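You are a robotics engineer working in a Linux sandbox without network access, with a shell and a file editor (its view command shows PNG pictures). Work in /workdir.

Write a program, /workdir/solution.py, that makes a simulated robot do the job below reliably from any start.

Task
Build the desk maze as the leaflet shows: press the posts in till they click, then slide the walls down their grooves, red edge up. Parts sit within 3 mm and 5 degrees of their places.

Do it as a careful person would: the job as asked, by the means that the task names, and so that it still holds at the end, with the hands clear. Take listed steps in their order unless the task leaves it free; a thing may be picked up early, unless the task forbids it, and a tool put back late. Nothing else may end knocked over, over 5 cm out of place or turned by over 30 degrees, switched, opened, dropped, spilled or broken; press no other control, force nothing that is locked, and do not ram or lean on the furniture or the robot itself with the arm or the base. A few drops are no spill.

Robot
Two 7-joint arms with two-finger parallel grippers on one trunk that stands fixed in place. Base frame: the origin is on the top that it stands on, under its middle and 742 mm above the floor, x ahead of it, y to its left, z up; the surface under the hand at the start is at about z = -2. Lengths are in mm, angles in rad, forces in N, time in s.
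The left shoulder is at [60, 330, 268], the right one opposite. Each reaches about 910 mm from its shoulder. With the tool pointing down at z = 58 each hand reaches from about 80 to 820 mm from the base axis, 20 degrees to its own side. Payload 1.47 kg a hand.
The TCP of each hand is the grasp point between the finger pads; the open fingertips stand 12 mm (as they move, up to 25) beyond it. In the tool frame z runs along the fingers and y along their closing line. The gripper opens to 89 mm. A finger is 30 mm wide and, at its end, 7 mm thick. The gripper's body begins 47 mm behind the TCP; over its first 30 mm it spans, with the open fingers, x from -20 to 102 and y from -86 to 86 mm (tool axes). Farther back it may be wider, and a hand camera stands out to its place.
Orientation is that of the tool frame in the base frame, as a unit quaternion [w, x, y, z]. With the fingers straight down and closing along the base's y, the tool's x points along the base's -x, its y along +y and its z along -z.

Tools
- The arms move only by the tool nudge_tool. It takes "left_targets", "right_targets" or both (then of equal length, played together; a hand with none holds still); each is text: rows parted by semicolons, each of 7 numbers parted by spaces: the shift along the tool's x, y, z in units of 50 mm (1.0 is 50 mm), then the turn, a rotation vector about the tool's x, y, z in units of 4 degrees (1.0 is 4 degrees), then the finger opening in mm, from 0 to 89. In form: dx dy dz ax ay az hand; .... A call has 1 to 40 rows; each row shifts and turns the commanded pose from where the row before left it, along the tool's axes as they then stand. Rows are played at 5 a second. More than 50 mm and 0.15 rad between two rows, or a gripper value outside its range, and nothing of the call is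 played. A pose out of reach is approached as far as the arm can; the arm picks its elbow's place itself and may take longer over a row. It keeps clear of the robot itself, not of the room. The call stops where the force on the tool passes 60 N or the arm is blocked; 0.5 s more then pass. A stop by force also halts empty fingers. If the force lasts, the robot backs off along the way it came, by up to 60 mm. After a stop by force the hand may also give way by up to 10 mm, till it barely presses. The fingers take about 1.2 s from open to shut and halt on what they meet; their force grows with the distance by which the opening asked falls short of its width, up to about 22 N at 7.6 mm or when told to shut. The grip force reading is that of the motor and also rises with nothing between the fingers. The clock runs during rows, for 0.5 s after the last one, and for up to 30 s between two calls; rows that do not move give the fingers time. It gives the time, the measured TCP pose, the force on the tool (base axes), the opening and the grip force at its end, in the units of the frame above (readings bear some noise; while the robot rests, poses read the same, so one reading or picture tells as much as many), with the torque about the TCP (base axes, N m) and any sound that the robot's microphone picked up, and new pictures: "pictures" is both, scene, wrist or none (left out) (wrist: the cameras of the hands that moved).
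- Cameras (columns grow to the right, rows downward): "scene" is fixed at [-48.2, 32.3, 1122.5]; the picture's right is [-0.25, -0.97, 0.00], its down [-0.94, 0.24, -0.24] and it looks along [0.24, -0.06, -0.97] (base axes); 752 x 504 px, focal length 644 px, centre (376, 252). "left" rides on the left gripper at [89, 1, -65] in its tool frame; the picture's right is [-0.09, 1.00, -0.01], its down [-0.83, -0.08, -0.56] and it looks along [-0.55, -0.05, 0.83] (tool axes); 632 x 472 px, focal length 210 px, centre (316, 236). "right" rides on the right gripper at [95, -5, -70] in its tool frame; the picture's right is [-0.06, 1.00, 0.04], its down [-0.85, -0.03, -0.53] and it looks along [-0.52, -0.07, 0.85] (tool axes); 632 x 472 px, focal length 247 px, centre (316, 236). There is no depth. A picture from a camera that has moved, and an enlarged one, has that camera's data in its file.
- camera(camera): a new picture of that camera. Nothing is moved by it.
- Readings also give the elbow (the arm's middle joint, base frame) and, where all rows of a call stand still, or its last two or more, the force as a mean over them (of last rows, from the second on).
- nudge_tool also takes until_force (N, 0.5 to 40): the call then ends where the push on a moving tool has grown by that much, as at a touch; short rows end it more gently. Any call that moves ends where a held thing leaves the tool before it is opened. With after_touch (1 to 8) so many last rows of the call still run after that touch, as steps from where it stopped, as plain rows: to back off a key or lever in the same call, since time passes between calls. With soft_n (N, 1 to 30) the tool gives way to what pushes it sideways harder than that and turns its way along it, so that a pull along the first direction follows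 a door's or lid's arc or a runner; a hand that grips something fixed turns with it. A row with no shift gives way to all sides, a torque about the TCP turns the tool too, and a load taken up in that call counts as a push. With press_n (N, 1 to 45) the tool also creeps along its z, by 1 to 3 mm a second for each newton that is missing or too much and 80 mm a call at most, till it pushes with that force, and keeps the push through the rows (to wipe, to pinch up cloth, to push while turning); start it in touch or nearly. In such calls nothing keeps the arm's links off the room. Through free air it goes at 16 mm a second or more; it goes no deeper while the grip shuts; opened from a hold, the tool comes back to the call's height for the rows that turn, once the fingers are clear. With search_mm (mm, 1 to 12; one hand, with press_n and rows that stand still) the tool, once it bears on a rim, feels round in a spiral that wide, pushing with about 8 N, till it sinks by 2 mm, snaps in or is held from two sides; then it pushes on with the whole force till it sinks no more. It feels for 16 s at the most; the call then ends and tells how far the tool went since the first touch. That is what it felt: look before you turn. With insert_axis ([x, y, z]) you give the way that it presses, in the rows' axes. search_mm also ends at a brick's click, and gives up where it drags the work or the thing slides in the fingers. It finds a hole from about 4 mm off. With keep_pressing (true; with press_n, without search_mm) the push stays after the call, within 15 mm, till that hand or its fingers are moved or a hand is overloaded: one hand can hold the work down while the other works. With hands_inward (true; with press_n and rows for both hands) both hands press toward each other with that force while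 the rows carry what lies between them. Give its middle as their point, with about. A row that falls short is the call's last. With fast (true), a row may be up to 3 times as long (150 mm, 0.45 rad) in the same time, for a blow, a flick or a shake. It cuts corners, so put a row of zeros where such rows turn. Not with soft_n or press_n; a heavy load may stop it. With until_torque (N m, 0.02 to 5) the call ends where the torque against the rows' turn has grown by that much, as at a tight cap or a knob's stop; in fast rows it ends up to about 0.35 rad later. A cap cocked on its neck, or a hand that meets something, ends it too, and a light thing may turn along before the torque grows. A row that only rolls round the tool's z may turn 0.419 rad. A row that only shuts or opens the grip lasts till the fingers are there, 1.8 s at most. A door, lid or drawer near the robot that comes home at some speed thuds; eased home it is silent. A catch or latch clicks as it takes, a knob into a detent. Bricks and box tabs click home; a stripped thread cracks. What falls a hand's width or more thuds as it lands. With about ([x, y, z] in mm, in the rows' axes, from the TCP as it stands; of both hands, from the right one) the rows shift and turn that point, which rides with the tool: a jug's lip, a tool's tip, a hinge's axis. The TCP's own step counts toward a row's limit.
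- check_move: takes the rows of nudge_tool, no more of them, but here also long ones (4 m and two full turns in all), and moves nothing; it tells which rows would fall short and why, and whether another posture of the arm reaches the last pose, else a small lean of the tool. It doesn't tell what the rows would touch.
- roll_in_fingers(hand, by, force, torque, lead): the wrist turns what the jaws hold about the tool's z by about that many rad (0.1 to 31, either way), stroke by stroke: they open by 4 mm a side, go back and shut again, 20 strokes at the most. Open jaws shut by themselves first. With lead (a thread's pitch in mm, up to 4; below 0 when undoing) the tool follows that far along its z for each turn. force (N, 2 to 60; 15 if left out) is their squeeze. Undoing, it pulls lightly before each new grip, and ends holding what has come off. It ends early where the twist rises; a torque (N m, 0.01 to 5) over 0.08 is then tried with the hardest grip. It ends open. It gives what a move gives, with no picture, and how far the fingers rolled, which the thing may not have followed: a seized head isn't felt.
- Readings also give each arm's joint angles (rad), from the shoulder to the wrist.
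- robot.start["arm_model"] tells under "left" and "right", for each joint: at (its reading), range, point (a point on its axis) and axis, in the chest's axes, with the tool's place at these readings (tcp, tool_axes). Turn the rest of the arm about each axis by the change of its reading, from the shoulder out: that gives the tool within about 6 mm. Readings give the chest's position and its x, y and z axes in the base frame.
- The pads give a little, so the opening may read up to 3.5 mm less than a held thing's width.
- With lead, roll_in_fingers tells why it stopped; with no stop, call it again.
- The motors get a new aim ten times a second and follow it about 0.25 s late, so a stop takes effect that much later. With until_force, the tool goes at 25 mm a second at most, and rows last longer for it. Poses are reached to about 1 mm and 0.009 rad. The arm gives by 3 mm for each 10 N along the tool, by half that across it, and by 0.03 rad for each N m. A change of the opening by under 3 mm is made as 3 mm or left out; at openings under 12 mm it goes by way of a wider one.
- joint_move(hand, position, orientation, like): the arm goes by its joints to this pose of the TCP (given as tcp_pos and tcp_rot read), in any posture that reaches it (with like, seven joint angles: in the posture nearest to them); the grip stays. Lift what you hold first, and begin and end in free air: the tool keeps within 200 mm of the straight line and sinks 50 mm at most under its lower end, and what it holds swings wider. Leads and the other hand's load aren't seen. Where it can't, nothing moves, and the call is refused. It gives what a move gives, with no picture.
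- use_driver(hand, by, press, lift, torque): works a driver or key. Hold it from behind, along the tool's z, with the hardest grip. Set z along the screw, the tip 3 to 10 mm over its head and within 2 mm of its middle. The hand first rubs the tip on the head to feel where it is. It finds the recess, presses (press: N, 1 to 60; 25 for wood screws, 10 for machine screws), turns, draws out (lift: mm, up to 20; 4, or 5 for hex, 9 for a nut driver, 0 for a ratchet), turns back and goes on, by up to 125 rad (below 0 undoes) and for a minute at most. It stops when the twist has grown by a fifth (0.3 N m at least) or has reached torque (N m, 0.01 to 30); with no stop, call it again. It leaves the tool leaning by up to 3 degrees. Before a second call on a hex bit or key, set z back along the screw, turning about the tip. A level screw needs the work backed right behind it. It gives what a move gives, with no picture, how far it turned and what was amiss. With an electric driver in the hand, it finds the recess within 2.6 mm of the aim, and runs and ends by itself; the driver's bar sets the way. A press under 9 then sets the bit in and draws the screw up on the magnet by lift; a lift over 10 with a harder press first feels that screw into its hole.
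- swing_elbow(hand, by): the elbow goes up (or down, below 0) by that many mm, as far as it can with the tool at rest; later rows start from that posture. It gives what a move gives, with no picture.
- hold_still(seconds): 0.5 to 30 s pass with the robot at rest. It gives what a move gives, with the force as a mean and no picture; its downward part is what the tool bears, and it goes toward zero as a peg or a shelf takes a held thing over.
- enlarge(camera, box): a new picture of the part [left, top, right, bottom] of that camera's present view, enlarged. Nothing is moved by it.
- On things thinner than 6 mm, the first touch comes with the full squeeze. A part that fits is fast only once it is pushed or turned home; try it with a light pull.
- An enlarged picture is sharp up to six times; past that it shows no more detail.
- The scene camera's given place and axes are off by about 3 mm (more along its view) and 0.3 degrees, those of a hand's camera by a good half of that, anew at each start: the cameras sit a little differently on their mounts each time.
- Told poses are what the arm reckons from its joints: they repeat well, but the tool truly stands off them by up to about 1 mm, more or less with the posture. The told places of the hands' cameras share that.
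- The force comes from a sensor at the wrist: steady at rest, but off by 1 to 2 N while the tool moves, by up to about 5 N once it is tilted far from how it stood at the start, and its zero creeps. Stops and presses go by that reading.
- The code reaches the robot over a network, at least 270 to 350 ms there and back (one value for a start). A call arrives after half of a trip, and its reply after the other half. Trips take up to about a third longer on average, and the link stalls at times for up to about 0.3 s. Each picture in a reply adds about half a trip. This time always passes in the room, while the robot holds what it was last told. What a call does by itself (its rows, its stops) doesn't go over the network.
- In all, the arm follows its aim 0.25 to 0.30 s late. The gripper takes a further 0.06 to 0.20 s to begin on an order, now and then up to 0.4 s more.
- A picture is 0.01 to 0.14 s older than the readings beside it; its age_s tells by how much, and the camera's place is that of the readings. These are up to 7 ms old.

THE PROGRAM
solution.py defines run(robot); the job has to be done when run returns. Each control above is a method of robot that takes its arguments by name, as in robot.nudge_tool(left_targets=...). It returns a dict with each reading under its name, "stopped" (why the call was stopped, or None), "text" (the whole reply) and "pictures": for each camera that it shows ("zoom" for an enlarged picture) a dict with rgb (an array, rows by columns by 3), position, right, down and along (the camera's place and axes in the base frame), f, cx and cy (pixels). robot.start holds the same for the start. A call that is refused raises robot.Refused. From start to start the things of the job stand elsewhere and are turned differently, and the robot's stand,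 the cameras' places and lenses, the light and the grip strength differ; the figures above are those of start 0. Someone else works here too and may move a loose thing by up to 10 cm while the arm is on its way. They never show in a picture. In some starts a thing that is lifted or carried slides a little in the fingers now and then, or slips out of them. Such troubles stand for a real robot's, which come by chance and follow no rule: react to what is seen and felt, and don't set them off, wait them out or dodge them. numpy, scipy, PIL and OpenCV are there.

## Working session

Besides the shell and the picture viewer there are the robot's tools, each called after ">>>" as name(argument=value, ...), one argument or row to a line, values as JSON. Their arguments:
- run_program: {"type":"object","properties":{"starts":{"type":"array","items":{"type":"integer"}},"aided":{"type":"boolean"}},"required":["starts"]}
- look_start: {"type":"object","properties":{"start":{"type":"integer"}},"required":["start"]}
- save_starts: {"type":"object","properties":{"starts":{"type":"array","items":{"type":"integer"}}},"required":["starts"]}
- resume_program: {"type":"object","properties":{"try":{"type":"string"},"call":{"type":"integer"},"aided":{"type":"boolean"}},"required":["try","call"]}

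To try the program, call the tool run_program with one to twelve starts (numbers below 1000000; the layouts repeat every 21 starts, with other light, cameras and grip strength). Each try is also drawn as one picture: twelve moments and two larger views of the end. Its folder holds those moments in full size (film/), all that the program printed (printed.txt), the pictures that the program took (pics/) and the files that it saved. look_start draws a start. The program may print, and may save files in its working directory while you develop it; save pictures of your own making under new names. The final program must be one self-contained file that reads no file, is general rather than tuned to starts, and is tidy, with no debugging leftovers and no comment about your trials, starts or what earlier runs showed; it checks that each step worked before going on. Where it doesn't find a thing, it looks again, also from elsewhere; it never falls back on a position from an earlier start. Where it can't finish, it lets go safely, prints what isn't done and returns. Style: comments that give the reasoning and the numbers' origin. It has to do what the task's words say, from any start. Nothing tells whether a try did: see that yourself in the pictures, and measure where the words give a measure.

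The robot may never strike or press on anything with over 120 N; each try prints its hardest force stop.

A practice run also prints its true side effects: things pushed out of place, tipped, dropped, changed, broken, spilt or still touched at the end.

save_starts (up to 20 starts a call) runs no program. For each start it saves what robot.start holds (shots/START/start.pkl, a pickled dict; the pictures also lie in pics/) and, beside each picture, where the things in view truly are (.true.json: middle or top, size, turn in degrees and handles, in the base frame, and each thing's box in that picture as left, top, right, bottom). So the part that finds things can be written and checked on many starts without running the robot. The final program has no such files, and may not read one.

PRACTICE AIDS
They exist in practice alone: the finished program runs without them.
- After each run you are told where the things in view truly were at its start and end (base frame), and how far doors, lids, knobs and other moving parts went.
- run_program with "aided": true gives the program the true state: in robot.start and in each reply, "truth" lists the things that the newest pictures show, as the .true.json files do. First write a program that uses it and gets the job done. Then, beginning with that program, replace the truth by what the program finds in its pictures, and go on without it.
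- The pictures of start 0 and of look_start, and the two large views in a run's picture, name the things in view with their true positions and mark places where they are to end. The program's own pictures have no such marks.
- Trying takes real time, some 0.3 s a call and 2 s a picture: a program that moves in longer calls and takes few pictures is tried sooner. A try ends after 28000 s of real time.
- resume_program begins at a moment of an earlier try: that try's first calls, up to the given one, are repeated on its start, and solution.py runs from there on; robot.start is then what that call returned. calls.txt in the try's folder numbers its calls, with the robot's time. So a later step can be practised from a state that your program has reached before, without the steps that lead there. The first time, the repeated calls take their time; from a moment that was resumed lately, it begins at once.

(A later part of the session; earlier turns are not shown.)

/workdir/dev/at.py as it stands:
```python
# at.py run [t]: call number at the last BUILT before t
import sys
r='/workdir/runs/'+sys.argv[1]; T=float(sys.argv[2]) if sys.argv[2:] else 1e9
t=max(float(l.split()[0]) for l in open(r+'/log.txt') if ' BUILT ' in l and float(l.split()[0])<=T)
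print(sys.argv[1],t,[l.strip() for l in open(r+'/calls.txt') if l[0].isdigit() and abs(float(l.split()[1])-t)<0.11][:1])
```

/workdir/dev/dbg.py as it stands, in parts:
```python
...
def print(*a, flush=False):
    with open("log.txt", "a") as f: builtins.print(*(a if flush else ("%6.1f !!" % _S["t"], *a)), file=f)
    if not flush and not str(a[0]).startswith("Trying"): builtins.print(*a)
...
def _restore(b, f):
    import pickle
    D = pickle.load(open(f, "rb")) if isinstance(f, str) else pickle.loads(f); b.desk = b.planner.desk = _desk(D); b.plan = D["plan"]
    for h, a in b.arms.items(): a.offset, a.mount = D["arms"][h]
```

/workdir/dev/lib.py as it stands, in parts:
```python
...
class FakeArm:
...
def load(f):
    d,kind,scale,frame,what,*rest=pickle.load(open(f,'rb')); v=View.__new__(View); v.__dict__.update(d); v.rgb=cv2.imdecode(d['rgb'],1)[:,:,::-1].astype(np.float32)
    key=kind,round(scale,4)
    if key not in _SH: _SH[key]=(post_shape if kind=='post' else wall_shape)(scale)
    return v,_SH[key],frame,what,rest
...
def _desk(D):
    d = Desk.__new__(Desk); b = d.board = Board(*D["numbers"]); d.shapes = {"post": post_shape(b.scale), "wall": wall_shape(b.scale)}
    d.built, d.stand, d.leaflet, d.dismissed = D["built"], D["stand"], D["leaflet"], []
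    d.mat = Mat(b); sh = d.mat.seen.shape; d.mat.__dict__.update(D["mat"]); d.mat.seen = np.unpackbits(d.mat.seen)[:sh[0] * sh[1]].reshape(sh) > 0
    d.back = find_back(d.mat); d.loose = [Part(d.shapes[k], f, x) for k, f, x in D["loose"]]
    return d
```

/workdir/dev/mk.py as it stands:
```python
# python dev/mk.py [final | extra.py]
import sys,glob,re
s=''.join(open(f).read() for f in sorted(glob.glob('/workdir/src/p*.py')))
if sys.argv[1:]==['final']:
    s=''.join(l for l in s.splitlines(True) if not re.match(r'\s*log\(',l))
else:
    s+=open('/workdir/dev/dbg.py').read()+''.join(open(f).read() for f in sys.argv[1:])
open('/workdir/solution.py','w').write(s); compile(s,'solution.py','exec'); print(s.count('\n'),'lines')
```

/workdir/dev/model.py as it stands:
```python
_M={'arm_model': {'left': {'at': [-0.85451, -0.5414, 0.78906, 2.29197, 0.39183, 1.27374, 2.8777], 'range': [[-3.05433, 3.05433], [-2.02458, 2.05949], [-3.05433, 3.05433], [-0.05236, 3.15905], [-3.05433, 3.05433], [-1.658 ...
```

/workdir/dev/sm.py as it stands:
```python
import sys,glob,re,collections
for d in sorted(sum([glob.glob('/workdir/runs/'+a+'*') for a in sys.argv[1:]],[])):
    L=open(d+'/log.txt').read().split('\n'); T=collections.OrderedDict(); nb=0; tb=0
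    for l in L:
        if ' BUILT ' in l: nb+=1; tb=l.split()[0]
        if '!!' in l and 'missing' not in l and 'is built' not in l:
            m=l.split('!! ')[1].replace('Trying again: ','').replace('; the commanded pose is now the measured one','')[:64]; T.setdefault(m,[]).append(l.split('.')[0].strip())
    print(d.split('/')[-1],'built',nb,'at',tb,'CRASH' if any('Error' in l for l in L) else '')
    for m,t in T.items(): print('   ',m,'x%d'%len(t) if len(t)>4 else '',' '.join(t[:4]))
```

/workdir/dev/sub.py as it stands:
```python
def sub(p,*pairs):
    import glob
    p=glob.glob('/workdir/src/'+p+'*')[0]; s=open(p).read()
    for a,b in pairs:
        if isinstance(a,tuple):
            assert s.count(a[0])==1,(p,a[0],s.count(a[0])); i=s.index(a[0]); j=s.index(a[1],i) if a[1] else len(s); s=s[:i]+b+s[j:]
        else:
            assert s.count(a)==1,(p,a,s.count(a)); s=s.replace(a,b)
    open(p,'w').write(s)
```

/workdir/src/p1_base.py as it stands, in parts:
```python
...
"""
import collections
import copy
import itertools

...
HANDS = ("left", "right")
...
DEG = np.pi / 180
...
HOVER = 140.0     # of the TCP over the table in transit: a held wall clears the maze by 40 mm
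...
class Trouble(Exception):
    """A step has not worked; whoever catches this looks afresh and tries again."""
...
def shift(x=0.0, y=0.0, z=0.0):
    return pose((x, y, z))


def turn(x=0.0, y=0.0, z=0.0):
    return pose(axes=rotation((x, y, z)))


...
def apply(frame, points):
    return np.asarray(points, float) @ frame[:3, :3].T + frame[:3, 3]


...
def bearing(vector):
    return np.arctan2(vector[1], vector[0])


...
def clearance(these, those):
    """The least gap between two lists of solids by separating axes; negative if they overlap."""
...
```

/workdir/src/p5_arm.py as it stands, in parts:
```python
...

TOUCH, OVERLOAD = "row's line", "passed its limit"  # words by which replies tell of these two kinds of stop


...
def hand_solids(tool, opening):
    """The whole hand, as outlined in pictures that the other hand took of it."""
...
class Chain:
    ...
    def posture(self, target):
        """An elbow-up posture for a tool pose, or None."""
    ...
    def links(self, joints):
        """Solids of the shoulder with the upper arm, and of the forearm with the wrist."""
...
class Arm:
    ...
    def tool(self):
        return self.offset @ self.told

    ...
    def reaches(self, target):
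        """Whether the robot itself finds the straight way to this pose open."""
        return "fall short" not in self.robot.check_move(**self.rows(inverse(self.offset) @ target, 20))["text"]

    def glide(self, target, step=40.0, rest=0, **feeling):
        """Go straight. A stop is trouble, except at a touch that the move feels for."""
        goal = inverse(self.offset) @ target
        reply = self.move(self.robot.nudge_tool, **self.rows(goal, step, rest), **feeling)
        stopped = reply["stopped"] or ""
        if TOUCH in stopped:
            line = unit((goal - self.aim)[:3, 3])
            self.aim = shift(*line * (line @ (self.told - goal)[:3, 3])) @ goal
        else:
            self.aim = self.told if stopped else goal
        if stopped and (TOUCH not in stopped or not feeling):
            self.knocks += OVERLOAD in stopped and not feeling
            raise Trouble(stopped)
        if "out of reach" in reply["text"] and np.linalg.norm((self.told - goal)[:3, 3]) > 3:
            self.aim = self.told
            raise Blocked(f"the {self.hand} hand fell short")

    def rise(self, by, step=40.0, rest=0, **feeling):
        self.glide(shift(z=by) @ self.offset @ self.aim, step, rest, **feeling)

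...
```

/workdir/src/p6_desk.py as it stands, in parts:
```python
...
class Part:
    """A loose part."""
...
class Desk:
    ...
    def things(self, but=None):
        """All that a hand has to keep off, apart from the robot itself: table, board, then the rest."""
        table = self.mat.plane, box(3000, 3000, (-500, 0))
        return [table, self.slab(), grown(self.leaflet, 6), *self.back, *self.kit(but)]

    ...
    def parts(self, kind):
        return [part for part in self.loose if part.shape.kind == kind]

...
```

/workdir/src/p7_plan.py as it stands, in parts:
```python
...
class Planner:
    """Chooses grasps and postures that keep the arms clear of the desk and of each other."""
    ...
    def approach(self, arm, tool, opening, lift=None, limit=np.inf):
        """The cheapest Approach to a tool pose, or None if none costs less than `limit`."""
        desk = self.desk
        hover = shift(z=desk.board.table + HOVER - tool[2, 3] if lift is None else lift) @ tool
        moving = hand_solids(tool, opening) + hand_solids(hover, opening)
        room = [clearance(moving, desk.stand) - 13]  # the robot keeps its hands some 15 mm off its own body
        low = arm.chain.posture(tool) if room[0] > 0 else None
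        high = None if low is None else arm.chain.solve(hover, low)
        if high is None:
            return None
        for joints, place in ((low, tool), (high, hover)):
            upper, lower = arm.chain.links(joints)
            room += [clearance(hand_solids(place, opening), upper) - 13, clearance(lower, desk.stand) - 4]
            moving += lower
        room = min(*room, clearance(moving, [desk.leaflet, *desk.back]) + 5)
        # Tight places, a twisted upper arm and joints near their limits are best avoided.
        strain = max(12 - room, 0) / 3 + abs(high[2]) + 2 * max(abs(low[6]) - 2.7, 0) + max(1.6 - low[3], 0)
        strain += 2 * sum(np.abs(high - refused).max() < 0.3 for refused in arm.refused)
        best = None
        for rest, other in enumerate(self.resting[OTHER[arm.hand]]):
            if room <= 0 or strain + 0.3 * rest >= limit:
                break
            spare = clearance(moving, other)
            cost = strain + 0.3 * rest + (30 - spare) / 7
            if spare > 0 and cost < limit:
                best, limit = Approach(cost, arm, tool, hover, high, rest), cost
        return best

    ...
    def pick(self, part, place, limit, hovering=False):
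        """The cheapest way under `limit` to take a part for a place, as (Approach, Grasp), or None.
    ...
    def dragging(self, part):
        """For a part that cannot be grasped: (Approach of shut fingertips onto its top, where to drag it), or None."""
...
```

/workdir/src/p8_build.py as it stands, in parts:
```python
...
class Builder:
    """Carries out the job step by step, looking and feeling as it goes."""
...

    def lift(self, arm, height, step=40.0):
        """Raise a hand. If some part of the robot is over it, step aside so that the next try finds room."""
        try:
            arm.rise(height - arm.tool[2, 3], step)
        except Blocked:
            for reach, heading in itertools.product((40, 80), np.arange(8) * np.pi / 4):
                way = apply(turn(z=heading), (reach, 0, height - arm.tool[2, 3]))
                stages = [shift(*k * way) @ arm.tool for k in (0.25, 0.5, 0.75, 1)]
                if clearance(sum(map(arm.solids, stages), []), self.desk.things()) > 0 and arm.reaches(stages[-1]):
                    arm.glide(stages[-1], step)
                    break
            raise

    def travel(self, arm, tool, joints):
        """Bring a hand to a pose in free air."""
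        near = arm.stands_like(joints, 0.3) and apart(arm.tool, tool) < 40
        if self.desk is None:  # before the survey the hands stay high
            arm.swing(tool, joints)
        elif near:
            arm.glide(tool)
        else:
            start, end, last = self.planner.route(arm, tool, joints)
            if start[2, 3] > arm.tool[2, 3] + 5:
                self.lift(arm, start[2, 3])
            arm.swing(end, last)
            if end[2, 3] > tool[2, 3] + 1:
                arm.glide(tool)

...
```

```bash
cd /workdir/dev; cat > ed.py <<'E'
from sub import sub
sub('p7',('''        if high is None:
            return None
''','''        # With the elbow fully folded and the wrist straight, the robot lets the forearm drift to the arm's column.
        if high is None or high[3] > 2.99 and low[5] < 0.4:
            return None
'''))
sub('p5',('''            self.knocks += OVERLOAD in stopped and not feeling
            raise Trouble(stopped)
''','''            self.knocks += OVERLOAD in stopped and not feeling
            raise (Blocked if NEAR_BODY in stopped else Trouble)(stopped)
'''),
('''TOUCH, OVERLOAD = "row's line", "passed its limit"  # words by which replies tell of these two kinds of stop
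''','''# The words by which a reply tells why a move has stopped.
TOUCH, OVERLOAD, NEAR_BODY = "row's line", "passed its limit", "robot's body"
'''))
sub('p8',(('''    def lift(self, arm, height, step=40.0):''','''    def travel('''),'''    def lift(self, arm, height, step=40.0):
        """Raise a hand. If some part of the robot is in the way, step aside so that the next try finds room."""
        try:
            arm.rise(height - arm.tool[2, 3], step)
        except Blocked:
            outward = bearing(arm.tool[:3, 3] - arm.chain.shoulder)
            for reach, swerve in itertools.product((40, 80, 20), (0, 45, -45, 90, -90, 135, -135, 180)):
                way = apply(turn(z=outward + swerve * DEG), (reach, 0, height - arm.tool[2, 3]))
                stages = [shift(*k * way) @ arm.tool for k in (0.25, 0.5, 0.75, 1)]
                room = clearance(sum(map(arm.solids, stages), []), self.desk.things() + self.desk.stand)
                if room > 0 and arm.reaches(stages[-1]):
                    with contextlib.suppress(Blocked):
                        arm.glide(stages[-1], step)
                        break
            raise

'''))
sub('p1',('import collections\n','import collections\nimport contextlib\n'))
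E
python ed.py; for r in 031_start130 038_start214; do grep -A14 "take left 11\.[24]" ../runs/$r/log.txt | grep "fetch\|take\|drag\|!!\|set down" | cut -c1-150; done; cat > t41.py <<'E'
from lib import *
from lib import _desk
d=_desk(pickle.load(open(sorted(glob.glob('/workdir/runs/041_start235/state*'))[-1],'rb')))
st=pickle.load(open('/workdir/shots/0/start.pkl','rb')); pl=Planner({h:FakeArm(st,h) for h in HANDS}); pl.desk=d
v,sh,fr,_,_=load('/workdir/runs/041_start235/d050.pkl'); d.loose=d.parts('wall'); p=Part(d.shapes['post'],fr); d.loose.append(p)
t=time.time(); r=pl.pick(p,(2,2),20); print(time.time()-t, r and (r[0].cost,r[0].arm.hand,r[1],r[0].joints,r[0].arm.chain.posture(r[0].tool)))
r=pl.dragging(p); print(r and (r[0].arm.hand,r[0].cost,r[0].tool[:3,2],r[1]))
E
python t41.py
```

```text
 360.8 take left 11.44 (True,1,-0.44,0.00,0,6.00) 0 
 373.1 !! Trying again: the left hand fell short
 375.0 fetch post [485.5 -428.8 6.48] right 5.37 (False,0,0.00,0.00,15,6.00) 0 [-0.20 -0.02 0.00 2.34 -0.00 0.83 0.84] 
 383.5 take right 0.87 (False,1,0.00,0.00,-15,6.00) 0 
 417.1 taken 12.90 [0.21 -0.02 0.54] [0.12 0.07 0.16] 
 540.5 take left 11.25 (True,1,-0.44,0.00,0,6.00) 0 
 555.4 !! Trying again: stopped in row 8 (left hand): the arm was blocked (arm near the robot's body); the commanded pose is now the measured one
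 557.5 fetch post [483.4 -430.1 6.52] right 5.42 (False,0,0.00,0.00,15,6.00) 0 [-0.21 -0.03 0.00 2.34 -0.00 0.83 0.84] 
 569.4 take right 0.87 (False,1,0.00,0.00,-15,6.00) 0 
 603.3 taken 12.80 [0.40 0.37 0.49] [0.02 0.02 -0.07] 
4.181104898452759 (np.float64(11.737136113391578), 'right', Grasp(endwise=True, flip=1, lean=np.float64(-0.4363323129985824), askew=np.float64(0.0), offset=11, gap=6.0), array([ 1.41,  0.13, -0.  ,  2.12,  0.2 ,  1.28,  0.37]), array([ 1.42,  0.35, -0.  ,  2.2 ,  0.24,  1.  ,  0.31]))
('right', np.float64(4.284019338990669), array([-0.56, -0.08, -0.83]), array([18.88, 23.31,  0.  ]))
```

```bash
cd /workdir/dev; cat > e15.py <<'E'

def _run(robot):
    import pickle,glob
    robot.start.update({k:v for k,v in _M.items() if k not in robot.start})
    r=robot.hold_still(seconds=0.5); robot.start.update(r)
    b=Builder(robot); _restore(b,sorted(glob.glob('/workdir/runs/041_start235/state*'))[-1]); a=b.arms['left']; d=b.desk; d.loose=d.parts('wall')
    def t(name,f):
        try: x=f()
        except Exception as e: x=type(e).__name__+str(e)[:70]
        u,l=a.chain.links(a.joints); H=hand_solids(a.told,a.width)
        print(name,x,a.told[:3,3].round(1),a.joints.round(2),np.round([clearance(H,d.stand),clearance(l,d.stand)],1))
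    g=lambda *v,s=3: (lambda: a.glide(shift(*v)@a.offset@a.aim,step=s))
    t('out',g(14,-10,0)); t('down',g(0,0,-18)); t('in',g(-14,10,0,s=1))
    for k in range(3): t('lift',lambda:b.lift(a,d.board.table+HOVER,15))
E
python mk.py model.py e15.py; python at.py 041_start235
```

```text
2249 lines
041_start235 850.1 ['372 850.1 s nudge_tool']
```

>>> resume_program(
  try="041_start235",
  call=396,
)

```text
start 235: the program ran to its end; ended at 944 s after 9 calls; force stops 0; side effects: none; picture: runs/045_start235/film.png
truly, at the start (base frame, mm): short wall middle [573.0, 297.0, 19.0], turned -49.0 degrees; short wall middle [63.0, -115.0, 19.0], turned 61.0 degrees; short wall middle [554.0, 433.0, 19.0], turned 112.0 degrees; short wall middle [408.0, -296.0, 19.0], turned -8.0 degrees; short wall middle [454.0, 201.0, 19.0], turned 9.0 degrees; short wall middle [114.0, -257.0, 19.0], turned 168.0 degrees; short wall middle [358.0, 196.0, 19.0], turned -49.0 degrees; short wall middle [236.0, -321.0, 19.0], turned 155.0 degrees; short wall middle [226.0, 398.0, 19.0], turned 134.0 degrees; short wall middle [472.0, -20.0, 19.0], turned -95.0 degrees; short wall middle [71.0, 165.0, 19.0], turned -10.0 degrees; short wall middle [345.0, -527.0, 19.0], turned 128.0 degrees; grooved post middle [449.0, 244.0, 6.0], turned 25.0 degrees; grooved post middle [81.0, 55.0, 6.0], turned -47.0 degrees; grooved post middle [116.0, 236.0, 6.0], turned 91.0 degrees; grooved post middle [240.0, 269.0, 6.0], turned 45.0 degrees
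truly, at the end (base frame, mm): short wall middle [573.0, 297.0, 19.0], turned -49.0 degrees; short wall middle [63.0, -115.0, 19.0], turned 61.0 degrees; short wall middle [554.0, 433.0, 19.0], turned 112.0 degrees; short wall middle [408.0, -296.0, 19.0], turned -8.0 degrees; short wall middle [454.0, 201.0, 19.0], turned 9.0 degrees; short wall middle [114.0, -257.0, 19.0], turned 168.0 degrees; short wall middle [358.0, 196.0, 19.0], turned -49.0 degrees; short wall middle [236.0, -321.0, 19.0], turned 155.0 degrees; short wall middle [226.0, 398.0, 19.0], turned 134.0 degrees; short wall middle [472.0, -20.0, 19.0], turned -95.0 degrees; short wall middle [71.0, 165.0, 19.0], turned -10.0 degrees; short wall middle [345.0, -527.0, 19.0], turned 128.0 degrees; grooved post middle [212.0, -69.0, 32.0], turned 171.0 degrees; grooved post middle [81.0, 55.0, 6.0], turned -47.0 degrees; grooved post middle [345.0, 115.0, 33.0], turned 171.0 degrees; grooved post middle [296.0, -186.0, 32.0], turned 171.0 degrees
out None [100.7  51.7  64.9] [ 1.75 -0.48 -0.52  3.1   0.51  0.24  1.7 ] [25.4  6.4]
down None [101.1  51.9  47.2] [ 1.99 -0.41 -0.72  3.09  0.64  0.13  1.58] [30.  10.4]
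in Blockedstopped in row 18 (left hand): the arm was blocked (arm near the robot [88.1 61.2 48. ] [ 1.95 -0.46 -0.67  3.14  0.55  0.12  1.69] [27.6 -3.8]
lift None [ 88.3  61.5 140.7] [ 1.41 -0.88 -0.2   3.08  0.3   0.69  1.98] [30.  15.3]
lift None [ 88.1  61.5 140.4] [ 1.41 -0.87 -0.2   3.08  0.3   0.68  1.98] [30.  15.2]
lift None [ 88.1  61.5 140.4] [ 1.41 -0.87 -0.2   3.08  0.3   0.68  1.98] [30.  15.2]
```

```bash
cd /workdir/dev; python mk.py; df -h /workdir | tail -1
```

```text
2233 lines
/dev/vda        252G   16G   67G  19% /
```

>>> run_program(
  starts=[213,235,215,216,217,218,219,221,222,224,226,230],
)

```text
start 213: the program ran to its end; ended at 1547 s after 774 calls; force stops 0; side effects: none; picture: runs/046_start213/film.png
truly, at the start (base frame, mm): short wall middle [230.0, 395.0, 12.0], turned 28.0 degrees; short wall middle [160.0, -80.0, 12.0], turned 156.0 degrees; short wall middle [201.0, 238.0, 12.0], turned -118.0 degrees; short wall middle [177.0, 36.0, 12.0], turned -105.0 degrees; short wall middle [596.0, 299.0, 12.0], turned 128.0 degrees; short wall middle [306.0, -180.0, 12.0], turned 93.0 degrees; short wall middle [281.0, 463.0, 12.0], turned 139.0 degrees; short wall middle [181.0, -219.0, 12.0], turned 114.0 degrees; short wall middle [462.0, 251.0, 12.0], turned -108.0 degrees; short wall middle [359.0, -422.0, 12.0], turned 173.0 degrees; short wall middle [279.0, 248.0, 12.0], turned 60.0 degrees; short wall middle [561.0, -236.0, 12.0], turned 31.0 degrees; grooved post middle [632.0, 461.0, 1.0], turned 104.0 degrees; grooved post middle [536.0, 368.0, 1.0], turned -109.0 degrees; grooved post middle [463.0, 484.0, 1.0], turned -62.0 degrees; grooved post middle [397.0, 287.0, 1.0], turned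 -165.0 degrees
truly, at the end (base frame, mm): short wall middle [393.0, -100.0, 27.0], turned 173.0 degrees; short wall middle [404.0, -12.0, 27.0], turned 173.0 degrees; short wall middle [266.0, -39.0, 27.0], turned -97.0 degrees; short wall middle [444.0, -61.0, 28.0], turned -95.0 degrees; short wall middle [426.0, 164.0, 27.0], turned -7.0 degrees; short wall middle [465.0, 115.0, 27.0], turned 82.0 degrees; short wall middle [326.0, 87.0, 27.0], turned -7.0 degrees; short wall middle [277.0, 48.0, 27.0], turned -97.0 degrees; short wall middle [304.0, -90.0, 27.0], turned 173.0 degrees; short wall middle [453.0, 27.0, 28.0], turned -97.0 degrees; short wall middle [337.0, 175.0, 27.0], turned 173.0 degrees; short wall middle [288.0, 137.0, 27.0], turned 83.0 degrees; grooved post middle [459.0, 70.0, 23.0], turned 173.0 degrees; grooved post middle [348.0, -95.0, 23.0], turned 173.0 degrees; grooved post middle [359.0, -7.0, 23.0], turned 173.0 degrees; grooved post middle [282.0, 93.0, 23.0], turned -7.0 degrees
A post has slipped out of the left hand.
A post has slipped out of the left hand.
The maze is built.

start 235: the program ran to its end; ended at 1631 s after 781 calls; force stops 0; side effects: none; picture: runs/046_start235/film.png
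truly, at the start (base frame, mm): short wall middle [573.0, 297.0, 19.0], turned -49.0 degrees; short wall middle [63.0, -115.0, 19.0], turned 61.0 degrees; short wall middle [554.0, 433.0, 19.0], turned 112.0 degrees; short wall middle [408.0, -296.0, 19.0], turned -8.0 degrees; short wall middle [454.0, 201.0, 19.0], turned 9.0 degrees; short wall middle [114.0, -257.0, 19.0], turned 168.0 degrees; short wall middle [358.0, 196.0, 19.0], turned -49.0 degrees; short wall middle [236.0, -321.0, 19.0], turned 155.0 degrees; short wall middle [226.0, 398.0, 19.0], turned 134.0 degrees; short wall middle [472.0, -20.0, 19.0], turned -95.0 degrees; short wall middle [71.0, 165.0, 19.0], turned -10.0 degrees; short wall middle [345.0, -527.0, 19.0], turned 128.0 degrees; grooved post middle [449.0, 244.0, 6.0], turned 25.0 degrees; grooved post middle [81.0, 55.0, 6.0], turned -47.0 degrees; grooved post middle [116.0, 236.0, 6.0], turned 91.0 degrees; grooved post middle [240.0, 269.0, 6.0], turned 45.0 degrees
truly, at the end (base frame, mm): short wall middle [292.0, 123.0, 36.0], turned -9.0 degrees; short wall middle [347.0, -194.0, 36.0], turned -8.0 degrees; short wall middle [405.0, -151.0, 36.0], turned 81.0 degrees; short wall middle [436.0, 49.0, 36.0], turned 81.0 degrees; short wall middle [420.0, -51.0, 36.0], turned 81.0 degrees; short wall middle [203.0, -121.0, 36.0], turned 81.0 degrees; short wall middle [277.0, 22.0, 36.0], turned -9.0 degrees; short wall middle [246.0, -178.0, 36.0], turned 171.0 degrees; short wall middle [393.0, 107.0, 36.0], turned 171.0 degrees; short wall middle [219.0, -21.0, 36.0], turned 81.0 degrees; short wall middle [234.0, 80.0, 36.0], turned 81.0 degrees; short wall middle [362.0, -94.0, 36.0], turned 171.0 degrees; grooved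 post middle [211.0, -70.0, 32.0], turned 171.0 degrees; grooved post middle [327.0, 15.0, 32.0], turned 171.0 degrees; grooved post middle [312.0, -86.0, 32.0], turned 171.0 degrees; grooved post middle [343.0, 115.0, 32.0], turned 171.0 degrees
The maze is built.

start 215: the program ran to its end; ended at 1604 s after 778 calls; force stops 0; side effects: none; picture: runs/046_start215/film.png
truly, at the start (base frame, mm): short wall middle [372.0, 261.0, 11.0], turned -60.0 degrees; short wall middle [293.0, -238.0, 11.0], turned -53.0 degrees; short wall middle [450.0, 261.0, 11.0], turned -6.0 degrees; short wall middle [138.0, 39.0, 11.0], turned 35.0 degrees; short wall middle [59.0, 162.0, 11.0], turned -173.0 degrees; short wall middle [95.0, -96.0, 11.0], turned 164.0 degrees; short wall middle [583.0, 217.0, 11.0], turned 145.0 degrees; short wall middle [461.0, -340.0, 11.0], turned -136.0 degrees; short wall middle [429.0, 412.0, 11.0], turned 177.0 degrees; short wall middle [289.0, -508.0, 11.0], turned -25.0 degrees; short wall middle [234.0, 240.0, 11.0], turned -26.0 degrees; short wall middle [405.0, -245.0, 11.0], turned -47.0 degrees; grooved post middle [497.0, 181.0, 0.0], turned 41.0 degrees; grooved post middle [449.0, 211.0, 0.0], turned 101.0 degrees; grooved post middle [504.0, 121.0, 0.0], turned -63.0 degrees; grooved post middle [568.0, 348.0, 0.0], turned -64.0 degrees
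truly, at the end (base frame, mm): short wall middle [431.0, 44.0, 26.0], turned -100.0 degrees; short wall middle [288.0, 23.0, 26.0], turned -9.0 degrees; short wall middle [236.0, -15.0, 26.0], turned 80.0 degrees; short wall middle [393.0, 97.0, 26.0], turned -10.0 degrees; short wall middle [220.0, -105.0, 26.0], turned 80.0 degrees; short wall middle [257.0, -156.0, 26.0], turned 170.0 degrees; short wall middle [251.0, 75.0, 26.0], turned 81.0 degrees; short wall middle [304.0, 112.0, 26.0], turned -10.0 degrees; short wall middle [399.0, -135.0, 26.0], turned 81.0 degrees; short wall middle [362.0, -83.0, 26.0], turned -10.0 degrees; short wall middle [346.0, -172.0, 26.0], turned -10.0 degrees; short wall middle [415.0, -45.0, 26.0], turned -100.0 degrees; grooved post middle [333.0, 15.0, 22.0], turned 170.0 degrees; grooved post middle [228.0, -59.0, 22.0], turned 170.0 degrees; grooved post middle [302.0, -165.0, 22.0], turned 170.0 degrees; grooved post middle [349.0, 104.0, 22.0], turned 170.0 degrees
A wall has slipped out of the left hand.
The maze is built.

start 216: the program ran to its end; ended at 1389 s after 692 calls; force stops 0; side effects: none; picture: runs/046_start216/film.png
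truly, at the start (base frame, mm): short wall middle [357.0, 285.0, 16.0], turned 124.0 degrees; short wall middle [458.0, -342.0, 16.0], turned 67.0 degrees; short wall middle [258.0, 441.0, 16.0], turned 91.0 degrees; short wall middle [133.0, -175.0, 16.0], turned 136.0 degrees; short wall middle [84.0, 120.0, 16.0], turned -89.0 degrees; short wall middle [154.0, -237.0, 16.0], turned -13.0 degrees; short wall middle [405.0, 499.0, 16.0], turned 106.0 degrees; short wall middle [264.0, -428.0, 16.0], turned -127.0 degrees; short wall middle [468.0, 289.0, 16.0], turned 82.0 degrees; short wall middle [453.0, -193.0, 16.0], turned -74.0 degrees; short wall middle [574.0, 351.0, 16.0], turned 179.0 degrees; short wall middle [532.0, -220.0, 16.0], turned 26.0 degrees; grooved post middle [136.0, 255.0, 4.0], turned -109.0 degrees; grooved post middle [329.0, 483.0, 4.0], turned -39.0 degrees; grooved post middle [239.0, 303.0, 4.0], turned 44.0 degrees; grooved post middle [608.0, 423.0, 4.0], turned 152.0 degrees
truly, at the end (base frame, mm): short wall middle [308.0, 90.0, 32.0], turned 174.0 degrees; short wall middle [446.0, 29.0, 32.0], turned 84.0 degrees; short wall middle [456.0, 123.0, 32.0], turned 84.0 degrees; short wall middle [257.0, 47.0, 32.0], turned 84.0 degrees; short wall middle [267.0, 142.0, 32.0], turned -96.0 degrees; short wall middle [247.0, -46.0, 32.0], turned 84.0 degrees; short wall middle [394.0, -14.0, 32.0], turned -6.0 degrees; short wall middle [413.0, 176.0, 32.0], turned -6.0 degrees; short wall middle [437.0, -66.0, 32.0], turned 84.0 degrees; short wall middle [318.0, 185.0, 32.0], turned -6.0 degrees; short wall middle [289.0, -99.0, 32.0], turned 174.0 degrees; short wall middle [384.0, -109.0, 32.0], turned 174.0 degrees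; grooved post middle [337.0, -104.0, 28.0], turned 174.0 degrees; grooved post middle [262.0, 95.0, 28.0], turned 174.0 degrees; grooved post middle [347.0, -9.0, 28.0], turned 174.0 degrees; grooved post middle [366.0, 180.0, 28.0], turned 174.0 degrees
The maze is built.

start 217: the program ran to its end; ended at 1668 s after 782 calls; force stops 0; side effects: none; picture: runs/046_start217/film.png
truly, at the start (base frame, mm): short wall middle [215.0, 360.0, 14.0], turned -174.0 degrees; short wall middle [189.0, -222.0, 14.0], turned 168.0 degrees; short wall middle [128.0, 200.0, 14.0], turned 151.0 degrees; short wall middle [599.0, -258.0, 14.0], turned -175.0 degrees; short wall middle [184.0, -30.0, 14.0], turned 97.0 degrees; short wall middle [314.0, -128.0, 14.0], turned -58.0 degrees; short wall middle [556.0, -125.0, 14.0], turned -23.0 degrees; short wall middle [139.0, 457.0, 14.0], turned 153.0 degrees; short wall middle [137.0, -118.0, 14.0], turned -153.0 degrees; short wall middle [437.0, 415.0, 14.0], turned -64.0 degrees; short wall middle [319.0, -344.0, 14.0], turned 148.0 degrees; grooved post middle [168.0, 292.0, 2.0], turned 137.0 degrees; grooved post middle [429.0, 557.0, 2.0], turned -87.0 degrees; grooved post middle [474.0, 454.0, 2.0], turned 177.0 degrees; grooved post middle [203.0, 405.0, 2.0], turned -9.0 degrees; grooved post middle [363.0, -100.0, 2.0], turned 112.0 degrees
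truly, at the end (base frame, mm): short wall middle [423.0, -13.0, 31.0], turned -170.0 degrees; short wall middle [236.0, 204.0, 31.0], turned 100.0 degrees; short wall middle [253.0, 107.0, 31.0], turned 100.0 degrees; short wall middle [372.0, 279.0, 31.0], turned -170.0 degrees; short wall middle [447.0, 142.0, 31.0], turned 100.0 degrees; short wall middle [430.0, 239.0, 31.0], turned -80.0 degrees; short wall middle [407.0, 84.0, 31.0], turned 10.0 degrees; short wall middle [326.0, -29.0, 31.0], turned 10.0 degrees; short wall middle [270.0, 10.0, 31.0], turned -80.0 degrees; short wall middle [276.0, 261.0, 31.0], turned 10.0 degrees; short wall middle [463.0, 45.0, 31.0], turned -80.0 degrees; short wall middle [292.0, 164.0, 31.0], turned -170.0 degrees; grooved post middle [438.0, 190.0, 27.0], turned -170.0 degrees; grooved post middle [261.0, 59.0, 27.0], turned -170.0 degrees; grooved post middle [341.0, 173.0, 27.0], turned -170.0 degrees; grooved post middle [358.0, 76.0, 27.0], turned -170.0 degrees
The maze is built.

start 218: the program ran to its end; ended at 1549 s after 747 calls; force stops 0; side effects: none; picture: runs/046_start218/film.png
truly, at the start (base frame, mm): short wall middle [205.0, 463.0, 10.0], turned 115.0 degrees; short wall middle [87.0, -209.0, 10.0], turned -158.0 degrees; short wall middle [488.0, 510.0, 10.0], turned -115.0 degrees; short wall middle [570.0, -203.0, 10.0], turned 41.0 degrees; short wall middle [192.0, 123.0, 10.0], turned -95.0 degrees; short wall middle [113.0, -89.0, 10.0], turned -5.0 degrees; short wall middle [386.0, 389.0, 10.0], turned -6.0 degrees; short wall middle [190.0, -296.0, 10.0], turned 127.0 degrees; short wall middle [321.0, 597.0, 10.0], turned 11.0 degrees; short wall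 middle [304.0, -123.0, 10.0], turned 83.0 degrees; short wall middle [550.0, 425.0, 10.0], turned -177.0 degrees; short wall middle [139.0, 100.0, 10.0], turned 92.0 degrees; grooved post middle [251.0, 296.0, -2.0], turned 127.0 degrees; grooved post middle [212.0, 369.0, -2.0], turned -121.0 degrees; grooved post middle [117.0, 185.0, -2.0], turned -128.0 degrees; grooved post middle [459.0, 303.0, -2.0], turned 150.0 degrees
truly, at the end (base frame, mm): short wall middle [256.0, 191.0, 25.0], turned -88.0 degrees; short wall middle [260.0, 97.0, 25.0], turned 92.0 degrees; short wall middle [313.0, -41.0, 25.0], turned -178.0 degrees; short wall middle [406.0, -36.0, 25.0], turned -178.0 degrees; short wall middle [402.0, 57.0, 25.0], turned 2.0 degrees; short wall middle [301.0, 239.0, 25.0], turned 2.0 degrees; short wall middle [447.0, 106.0, 25.0], turned -88.0 degrees; short wall middle [264.0, 5.0, 25.0], turned 92.0 degrees; short wall middle [451.0, 12.0, 25.0], turned -88.0 degrees; short wall middle [443.0, 199.0, 25.0], turned 92.0 degrees; short wall middle [394.0, 243.0, 25.0], turned -178.0 degrees; short wall middle [304.0, 146.0, 25.0], turned -178.0 degrees; grooved post middle [445.0, 152.0, 22.0], turned -178.0 degrees; grooved post middle [449.0, 59.0, 22.0], turned -177.0 degrees; grooved post middle [359.0, -39.0, 22.0], turned -177.0 degrees; grooved post middle [356.0, 55.0, 22.0], turned -178.0 degrees
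The maze is built.

start 219: the program ran to its end; ended at 1525 s after 749 calls; force stops 0; side effects: none; picture: runs/046_start219/film.png
truly, at the start (base frame, mm): short wall middle [264.0, 288.0, 13.0], turned -64.0 degrees; short wall middle [448.0, -185.0, 13.0], turned -11.0 degrees; short wall middle [168.0, 298.0, 13.0], turned -9.0 degrees; short wall middle [421.0, -295.0, 13.0], turned 3.0 degrees; short wall middle [529.0, 329.0, 13.0], turned -72.0 degrees; short wall middle [152.0, -272.0, 13.0], turned 97.0 degrees; short wall middle [350.0, 492.0, 13.0], turned -153.0 degrees; short wall middle [124.0, -51.0, 13.0], turned 97.0 degrees; short wall middle [402.0, 273.0, 13.0], turned 101.0 degrees; short wall middle [421.0, -250.0, 13.0], turned 6.0 degrees; short wall middle [466.0, 347.0, 13.0], turned -82.0 degrees; short wall middle [534.0, -129.0, 13.0], turned -84.0 degrees; grooved post middle [458.0, 250.0, 0.0], turned 149.0 degrees; grooved post middle [200.0, 451.0, 0.0], turned 131.0 degrees; grooved post middle [146.0, 194.0, 0.0], turned 15.0 degrees; grooved post middle [355.0, -443.0, 0.0], turned -90.0 degrees
truly, at the end (base frame, mm): short wall middle [290.0, 159.0, 30.0], turned 6.0 degrees; short wall middle [392.0, 171.0, 30.0], turned 6.0 degrees; short wall middle [245.0, 104.0, 30.0], turned -84.0 degrees; short wall middle [449.0, 125.0, 30.0], turned 96.0 degrees; short wall middle [323.0, -145.0, 30.0], turned -174.0 degrees; short wall middle [257.0, 2.0, 30.0], turned 96.0 degrees; short wall middle [301.0, 58.0, 30.0], turned -174.0 degrees; short wall middle [425.0, -134.0, 30.0], turned -174.0 degrees; short wall middle [415.0, -33.0, 30.0], turned 6.0 degrees; short wall middle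 [460.0, 24.0, 30.0], turned 96.0 degrees; short wall middle [471.0, -77.0, 30.0], turned -84.0 degrees; short wall middle [267.0, -99.0, 30.0], turned -84.0 degrees; grooved post middle [353.0, 64.0, 26.0], turned -174.0 degrees; grooved post middle [374.0, -139.0, 26.0], turned 96.0 degrees; grooved post middle [465.0, -27.0, 26.0], turned -173.0 degrees; grooved post middle [454.0, 75.0, 26.0], turned -174.0 degrees
The maze is built.

start 221: the program ran to its end; ended at 1373 s after 723 calls; force stops 0; side effects: none; picture: runs/046_start221/film.png
truly, at the start (base frame, mm): short wall middle [125.0, 141.0, 9.0], turned 74.0 degrees; short wall middle [498.0, -239.0, 9.0], turned -168.0 degrees; short wall middle [324.0, 319.0, 9.0], turned 30.0 degrees; short wall middle [301.0, -221.0, 9.0], turned -98.0 degrees; short wall middle [166.0, 284.0, 9.0], turned -20.0 degrees; short wall middle [146.0, 23.0, 9.0], turned 151.0 degrees; short wall middle [479.0, 532.0, 9.0], turned 151.0 degrees; short wall middle [492.0, -293.0, 9.0], turned 7.0 degrees; short wall middle [260.0, 488.0, 9.0], turned 8.0 degrees; short wall middle [456.0, -411.0, 9.0], turned 72.0 degrees; short wall middle [555.0, 329.0, 9.0], turned 115.0 degrees; short wall middle [353.0, -455.0, 9.0], turned 177.0 degrees; grooved post middle [475.0, 296.0, -3.0], turned 152.0 degrees; grooved post middle [480.0, 227.0, -3.0], turned 93.0 degrees; grooved post middle [553.0, 403.0, -3.0], turned -28.0 degrees; grooved post middle [554.0, 243.0, -3.0], turned 43.0 degrees
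truly, at the end (base frame, mm): short wall middle [367.0, -110.0, 24.0], turned -8.0 degrees; short wall middle [248.0, 45.0, 24.0], turned -97.0 degrees; short wall middle [379.0, -19.0, 24.0], turned -8.0 degrees; short wall middle [443.0, 113.0, 24.0], turned -98.0 degrees; short wall middle [235.0, -45.0, 24.0], turned 83.0 degrees; short wall middle [418.0, -71.0, 24.0], turned -98.0 degrees; short wall middle [403.0, 165.0, 24.0], turned 172.0 degrees; short wall middle [275.0, -98.0, 24.0], turned -8.0 degrees; short wall middle [300.0, 85.0, 24.0], turned 172.0 degrees; short wall middle [311.0, 177.0, 24.0], turned 172.0 degrees; short wall middle [260.0, 137.0, 24.0], turned 82.0 degrees; short wall middle [431.0, 21.0, 24.0], turned -98.0 degrees; grooved post middle [345.0, 79.0, 20.0], turned 172.0 degrees; grooved post middle [358.0, 170.0, 20.0], turned 172.0 degrees; grooved post middle [333.0, -12.0, 20.0], turned 173.0 degrees; grooved post middle [437.0, 67.0, 20.0], turned 172.0 degrees
The maze is built.

start 222: the program ran to its end; ended at 2458 s after 938 calls; force stops 0; side effects: none; picture: runs/046_start222/film.png
truly, at the start (base frame, mm): short wall middle [486.0, 339.0, 12.0], turned 51.0 degrees; short wall middle [244.0, -267.0, 12.0], turned -77.0 degrees; short wall middle [211.0, 437.0, 12.0], turned 112.0 degrees; short wall middle [132.0, 13.0, 12.0], turned 162.0 degrees; short wall middle [104.0, 181.0, 12.0], turned 72.0 degrees; short wall middle [538.0, -273.0, 12.0], turned -124.0 degrees; short wall middle [371.0, 456.0, 12.0], turned 44.0 degrees; short wall middle [322.0, -224.0, 12.0], turned 4.0 degrees; short wall middle [367.0, 296.0, 12.0], turned 19.0 degrees; short wall middle [46.0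, -230.0, 12.0], turned 39.0 degrees; short wall middle [488.0, 243.0, 12.0], turned -158.0 degrees; short wall middle [359.0, -295.0, 12.0], turned -123.0 degrees; grooved post middle [218.0, 288.0, -1.0], turned -139.0 degrees; grooved post middle [285.0, 265.0, -1.0], turned -170.0 degrees; grooved post middle [356.0, 248.0, -1.0], turned 166.0 degrees; grooved post middle [183.0, 223.0, -1.0], turned 173.0 degrees
truly, at the end (base frame, mm): short wall middle [486.0, 339.0, 12.0], turned 51.0 degrees; short wall middle [244.0, -267.0, 12.0], turned -77.0 degrees; short wall middle [211.0, 437.0, 12.0], turned 112.0 degrees; short wall middle [132.0, 13.0, 12.0], turned 162.0 degrees; short wall middle [104.0, 181.0, 12.0], turned 72.0 degrees; short wall middle [538.0, -273.0, 12.0], turned -124.0 degrees; short wall middle [371.0, 456.0, 12.0], turned 44.0 degrees; short wall middle [322.0, -224.0, 12.0], turned 3.0 degrees; short wall middle [367.0, 296.0, 12.0], turned 19.0 degrees; short wall middle [46.0, -230.0, 12.0], turned 39.0 degrees; short wall middle [488.0, 243.0, 12.0], turned -158.0 degrees; short wall middle [359.0, -295.0, 12.0], turned -123.0 degrees; grooved post middle [424.0, 77.0, 25.0], turned 94.0 degrees; grooved post middle [231.0, -38.0, 25.0], turned -176.0 degrees; grooved post middle [316.0, 170.0, 25.0], turned -176.0 degrees; grooved post middle [331.0, -31.0, 25.0], turned -176.0 degrees
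A post has slipped out of the right hand.
A post has slipped out of the right hand.
Not finished: the post at (2, 2) would not go in.
Posts missing: [(2, 2)]
Walls missing: [((1, 0), (1, 1)), ((2, 1), (2, 2)), ((0, 2), (1, 2)), ((1, 2), (2, 2)), ((2, 2), (3, 2)), ((0, 0), (0, 1)), ((3, 0), (3, 1)), ((0, 1), (0, 2)), ((3, 1), (3, 2)), ((0, 0), (1, 0)), ((1, 0), (2, 0)), ((2, 0), (3, 0))]

start 224: the program ran to its end; ended at 1430 s after 742 calls; force stops 0; side effects: none; picture: runs/046_start224/film.png
truly, at the start (base frame, mm): short wall middle [197.0, 320.0, 10.0], turned 49.0 degrees; short wall middle [448.0, -200.0, 10.0], turned 29.0 degrees; short wall middle [266.0, -197.0, 10.0], turned 173.0 degrees; short wall middle [318.0, 566.0, 10.0], turned -94.0 degrees; short wall middle [364.0, -162.0, 10.0], turned -94.0 degrees; short wall middle [294.0, 311.0, 10.0], turned 151.0 degrees; short wall middle [309.0, -434.0, 10.0], turned -6.0 degrees; short wall middle [198.0, -324.0, 10.0], turned -102.0 degrees; short wall middle [399.0, 366.0, 10.0], turned 114.0 degrees; short wall middle [476.0, -39.0, 10.0], turned -82.0 degrees; grooved post middle [485.0, 380.0, -2.0], turned 40.0 degrees; grooved post middle [442.0, 168.0, -2.0], turned 91.0 degrees; grooved post middle [440.0, 442.0, -2.0], turned -36.0 degrees; grooved post middle [430.0, -384.0, -2.0], turned -51.0 degrees; grooved post middle [579.0, -155.0, -2.0], turned -3.0 degrees; grooved post middle [590.0, -271.0, -2.0], turned -32.0 degrees
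truly, at the end (base frame, mm): short wall middle [200.0, 151.0, 27.0], turned -80.0 degrees; short wall middle [295.0, -87.0, 27.0], turned 10.0 degrees; short wall middle [218.0, 52.0, 27.0], turned -79.0 degrees; short wall middle [375.0, 29.0, 27.0], turned -170.0 degrees; short wall middle [240.0, 210.0, 27.0], turned 10.0 degrees; short wall middle [435.0, -10.0, 27.0], turned -79.0 degrees; short wall middle [258.0, 111.0, 27.0], turned -170.0 degrees; short wall middle [398.0, 187.0, 27.0], turned 100.0 degrees; short wall middle [339.0, 228.0, 27.0], turned 11.0 degrees; short wall middle [237.0, -47.0, 27.0], turned -79.0 degrees; short wall middle [416.0, 89.0, 27.0], turned 100.0 degrees; short wall middle [394.0, -69.0, 27.0], turned 11.0 degrees; grooved post middle [407.0, 138.0, 23.0], turned -170.0 degrees; grooved post middle [308.0, 119.0, 23.0], turned -169.0 degrees; grooved post middle [344.0, -78.0, 23.0], turned -170.0 degrees; grooved post middle [227.0, 2.0, 23.0], turned -170.0 degrees
The maze is built.

start 226: the program ran to its end; ended at 1387 s after 735 calls; force stops 0; side effects: none; picture: runs/046_start226/film.png
truly, at the start (base frame, mm): short wall middle [198.0, 411.0, 14.0], turned -28.0 degrees; short wall middle [345.0, 397.0, 14.0], turned 18.0 degrees; short wall middle [304.0, -200.0, 14.0], turned -93.0 degrees; short wall middle [103.0, 502.0, 14.0], turned -46.0 degrees; short wall middle [378.0, -123.0, 14.0], turned -130.0 degrees; short wall middle [405.0, 326.0, 14.0], turned 146.0 degrees; short wall middle [456.0, -109.0, 14.0], turned 136.0 degrees; short wall middle [248.0, 527.0, 14.0], turned -173.0 degrees; short wall middle [467.0, 326.0, 14.0], turned -100.0 degrees; short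 wall middle [546.0, -342.0, 14.0], turned -175.0 degrees; grooved post middle [264.0, 358.0, 2.0], turned -76.0 degrees; grooved post middle [561.0, 506.0, 2.0], turned 79.0 degrees; grooved post middle [469.0, 540.0, 2.0], turned -76.0 degrees; grooved post middle [532.0, 368.0, 2.0], turned -15.0 degrees; grooved post middle [539.0, -190.0, 2.0], turned 16.0 degrees; grooved post middle [350.0, -346.0, 2.0], turned 159.0 degrees
truly, at the end (base frame, mm): short wall middle [269.0, -2.0, 29.0], turned -88.0 degrees; short wall middle [309.0, 138.0, 29.0], turned -178.0 degrees; short wall middle [450.0, 99.0, 29.0], turned -87.0 degrees; short wall middle [446.0, 192.0, 29.0], turned -88.0 degrees; short wall middle [265.0, 90.0, 29.0], turned -87.0 degrees; short wall middle [305.0, 232.0, 29.0], turned -177.0 degrees; short wall middle [455.0, 6.0, 29.0], turned 93.0 degrees; short wall middle [397.0, 236.0, 29.0], turned -177.0 degrees; short wall middle [406.0, 50.0, 29.0], turned 3.0 degrees; short wall middle [261.0, 182.0, 29.0], turned -88.0 degrees; short wall middle [318.0, -47.0, 29.0], turned -178.0 degrees; short wall middle [411.0, -42.0, 29.0], turned -177.0 degrees; grooved post middle [360.0, 48.0, 25.0], turned -177.0 degrees; grooved post middle [452.0, 52.0, 25.0], turned -177.0 degrees; grooved post middle [364.0, -44.0, 25.0], turned -177.0 degrees; grooved post middle [448.0, 145.0, 25.0], turned -177.0 degrees
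The maze is built.

start 230: the program ran to its end; ended at 2036 s after 928 calls; force stops 0; side effects: none; picture: runs/046_start230/film.png
truly, at the start (base frame, mm): short wall middle [110.0, 461.0, 12.0], turned 8.0 degrees; short wall middle [307.0, -463.0, 12.0], turned 3.0 degrees; short wall middle [434.0, 359.0, 12.0], turned -9.0 degrees; short wall middle [476.0, -426.0, 12.0], turned -64.0 degrees; short wall middle [207.0, 325.0, 12.0], turned -61.0 degrees; short wall middle [180.0, -54.0, 12.0], turned -68.0 degrees; short wall middle [55.0, 190.0, 12.0], turned 97.0 degrees; short wall middle [112.0, -127.0, 12.0], turned -166.0 degrees; short wall middle [344.0, 279.0, 12.0], turned 176.0 degrees; short wall middle [196.0, -363.0, 12.0], turned 130.0 degrees; short wall middle [135.0, 117.0, 12.0], turned 150.0 degrees; short wall middle [452.0, -192.0, 12.0], turned -28.0 degrees; grooved post middle [464.0, 185.0, 0.0], turned -174.0 degrees; grooved post middle [325.0, 415.0, 3.0], turned -97.0 degrees; grooved post middle [375.0, 470.0, 0.0], turned 94.0 degrees; grooved post middle [437.0, 304.0, 0.0], turned 22.0 degrees
truly, at the end (base frame, mm): short wall middle [228.0, 120.0, 27.0], turned -82.0 degrees; short wall middle [280.0, 81.0, 27.0], turned -172.0 degrees; short wall middle [427.0, 54.0, 27.0], turned -82.0 degrees; short wall middle [306.0, -105.0, 27.0], turned 8.0 degrees; short wall middle [240.0, 28.0, 27.0], turned -82.0 degrees; short wall middle [414.0, 147.0, 27.0], turned -82.0 degrees; short wall middle [253.0, -65.0, 27.0], turned -83.0 degrees; short wall middle [360.0, 187.0, 27.0], turned -172.0 degrees; short wall middle [386.0, 0.0, 27.0], turned -172.0 degrees; short wall middle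 [399.0, -93.0, 27.0], turned -172.0 degrees; short wall middle [439.0, -39.0, 27.0], turned 98.0 degrees; short wall middle [267.0, 174.0, 27.0], turned 8.0 degrees; grooved post middle [433.0, 7.0, 23.0], turned 8.0 degrees; grooved post middle [247.0, -19.0, 23.0], turned -172.0 degrees; grooved post middle [352.0, -99.0, 23.0], turned 98.0 degrees; grooved post middle [314.0, 180.0, 23.0], turned -172.0 degrees
A post has slipped out of the left hand.
The maze is built.
```

```bash
cd /workdir/dev; python sm.py 046 | cut -c1-130; grep -B14 "BUILT post (2,2)" ../runs/046_start213/log.txt | cut -c1-130; grep -A7 "tops ((1,2),(2,2))\|tops ((2,2),(3,2))" ../runs/046_start213/log.txt | grep -v inspect | cut -c1-110
```

```text
046_start213 built 20 at 1515.4 
    stopped (left hand): the held thing left the tool  150 206
    A post has slipped out of the left hand.  151 208
046_start215 built 20 at 1587.4 
    the post has turned in the fingers  701
    the place (1, 2) of the board is not to be seen  714
    there is no post where one was seen  775
    the fingers have missed the post  854
    stopped (left hand): the held thing left the tool  1200
    A wall has slipped out of the left hand.  1202
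046_start216 built 20 at 1376.9 
046_start217 built 20 at 1655.2 
    the fingers have missed the post  929
    the fingers have missed the wall  1583
046_start218 built 20 at 1537.6 
    the post has turned in the fingers  752
    the fingers have missed the wall  1366
046_start219 built 20 at 1504.4 
    the wall has turned in the fingers  1283
    there is no wall where one was seen  1308
046_start221 built 20 at 1359.3 
    the wall has turned in the fingers  1318
046_start222 built 7 at 918.8 
    stopped in row 3 (right hand): the held thing left the tool  583
    A post has slipped out of the right hand.  585 681
    stopped (right hand): the held thing left the tool  680
    a post lies where no hand gets at it x9 926 937 951 973
    Not finished: the post at (2, 2) would not go in.  2455
046_start224 built 20 at 1413.6 
    the wall does not go down  1003
046_start226 built 20 at 1367.8 
    the fingers have missed the post  342
    there is no post where one was seen  496
046_start230 built 20 at 2023.9 
    stopped in row 3 (left hand): the held thing left the tool  153
    A post has slipped out of the left hand.  154
    the fingers came down on something  623 792 878 1052
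    the hands have touched  674
    the place (1, 2) of the board is not to be seen  702 727 742
    there is no post where one was seen x13 799 815 846 892
046_start235 built 20 at 1618.2 
    the right hand cannot get down to a post  741
    the fingers came down on something  855
 781.9 examine post [262.0 -152.9 1.26] [0.92 -1.54 0.03] [-1.00 0.00 0.00] 0.84 d041
 781.9 take right 0.60 (False,1,0.00,0.00,-19,6.00) 0 
 796.6 gripped -0.87 11.20 11.09 [-0.44 -0.01 -1.33] 
 804.6 inspect post [-1.06 0.45 -0.80] [-0.00 0.33 0.05] 0.92 d042
 813.2 taken 11.20 [0.49 0.07 0.06] [0.12 -0.10 0.10] 
 825.8 inspect post [0.75 0.03 0.83] [0.01 -0.20 -0.00] 0.87 d043
 830.4 felt -0.67 
 830.4 inspect post [0.80 0.23 -0.67] [0.03 -0.34 -0.02] 0.87 d044
 830.4 socket (2,2) left [-1.08 -1.33 0.00] 
 836.5 settled [-1.01 0.16 9.39] [-0.03 0.21 0.15] 
 838.5 lowered [0.02 -0.24 1.29] [0.00 0.30 1.30] 
 840.5 pressed 18.00 False [0.34 -0.50 1.10] [-3.90 2.80 15.9] 
 842.8 pressed 30.00 True [-0.35 0.50 -0.20] [-2.00 2.00 2.30] 
 846.7 sits [-1.78 -0.02 -0.28] 
 846.7 BUILT post (2,2) 
1009.4 tops ((1,2),(2,2)) right [-0.05 -0.79 0.00] [-0.46 -0.45 0.00] 
1015.2 near True [-0.11 -0.81 0.00] 
1017.9 settled [0.09 0.03 35.5] [0.19 -0.12 -0.31] 
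1019.6 lowered [-0.14 0.20 34.0] [-0.40 0.20 1.00] 
1022.8 lowered again 0 [-0.24 0.19 33.9] [-0.50 -0.20 0.80] 
1025.7 lowered again 0.80 [0.53 -0.31 33.9] [-0.80 0.00 0.30] 
1028.8 lowered again -0.80 [-0.56 0.35 33.9] [-0.60 -0.10 0.60] 
--
1086.9 tops ((2,2),(3,2)) left [-0.74 0.31 0.00] [-0.42 0.16 0.00] 
1092.4 near True [-0.73 0.20 0.00] 
1095.1 settled [-0.28 -0.97 35.2] [-0.12 0.15 0.23] 
1099.2 lowered [-0.53 -0.13 0.90] [0.40 0.20 0.70] 
1102.8 sits 60 60 
1102.8 BUILT wall ((2,2),(3,2)) 
1102.8 fetch wall [279.9 247.4 12.3] left 0.64 (False,0,0.00,0.00,10,6.00) 0 [0.32 -0.76 -0.00 2.94 0.00 0.96 
```

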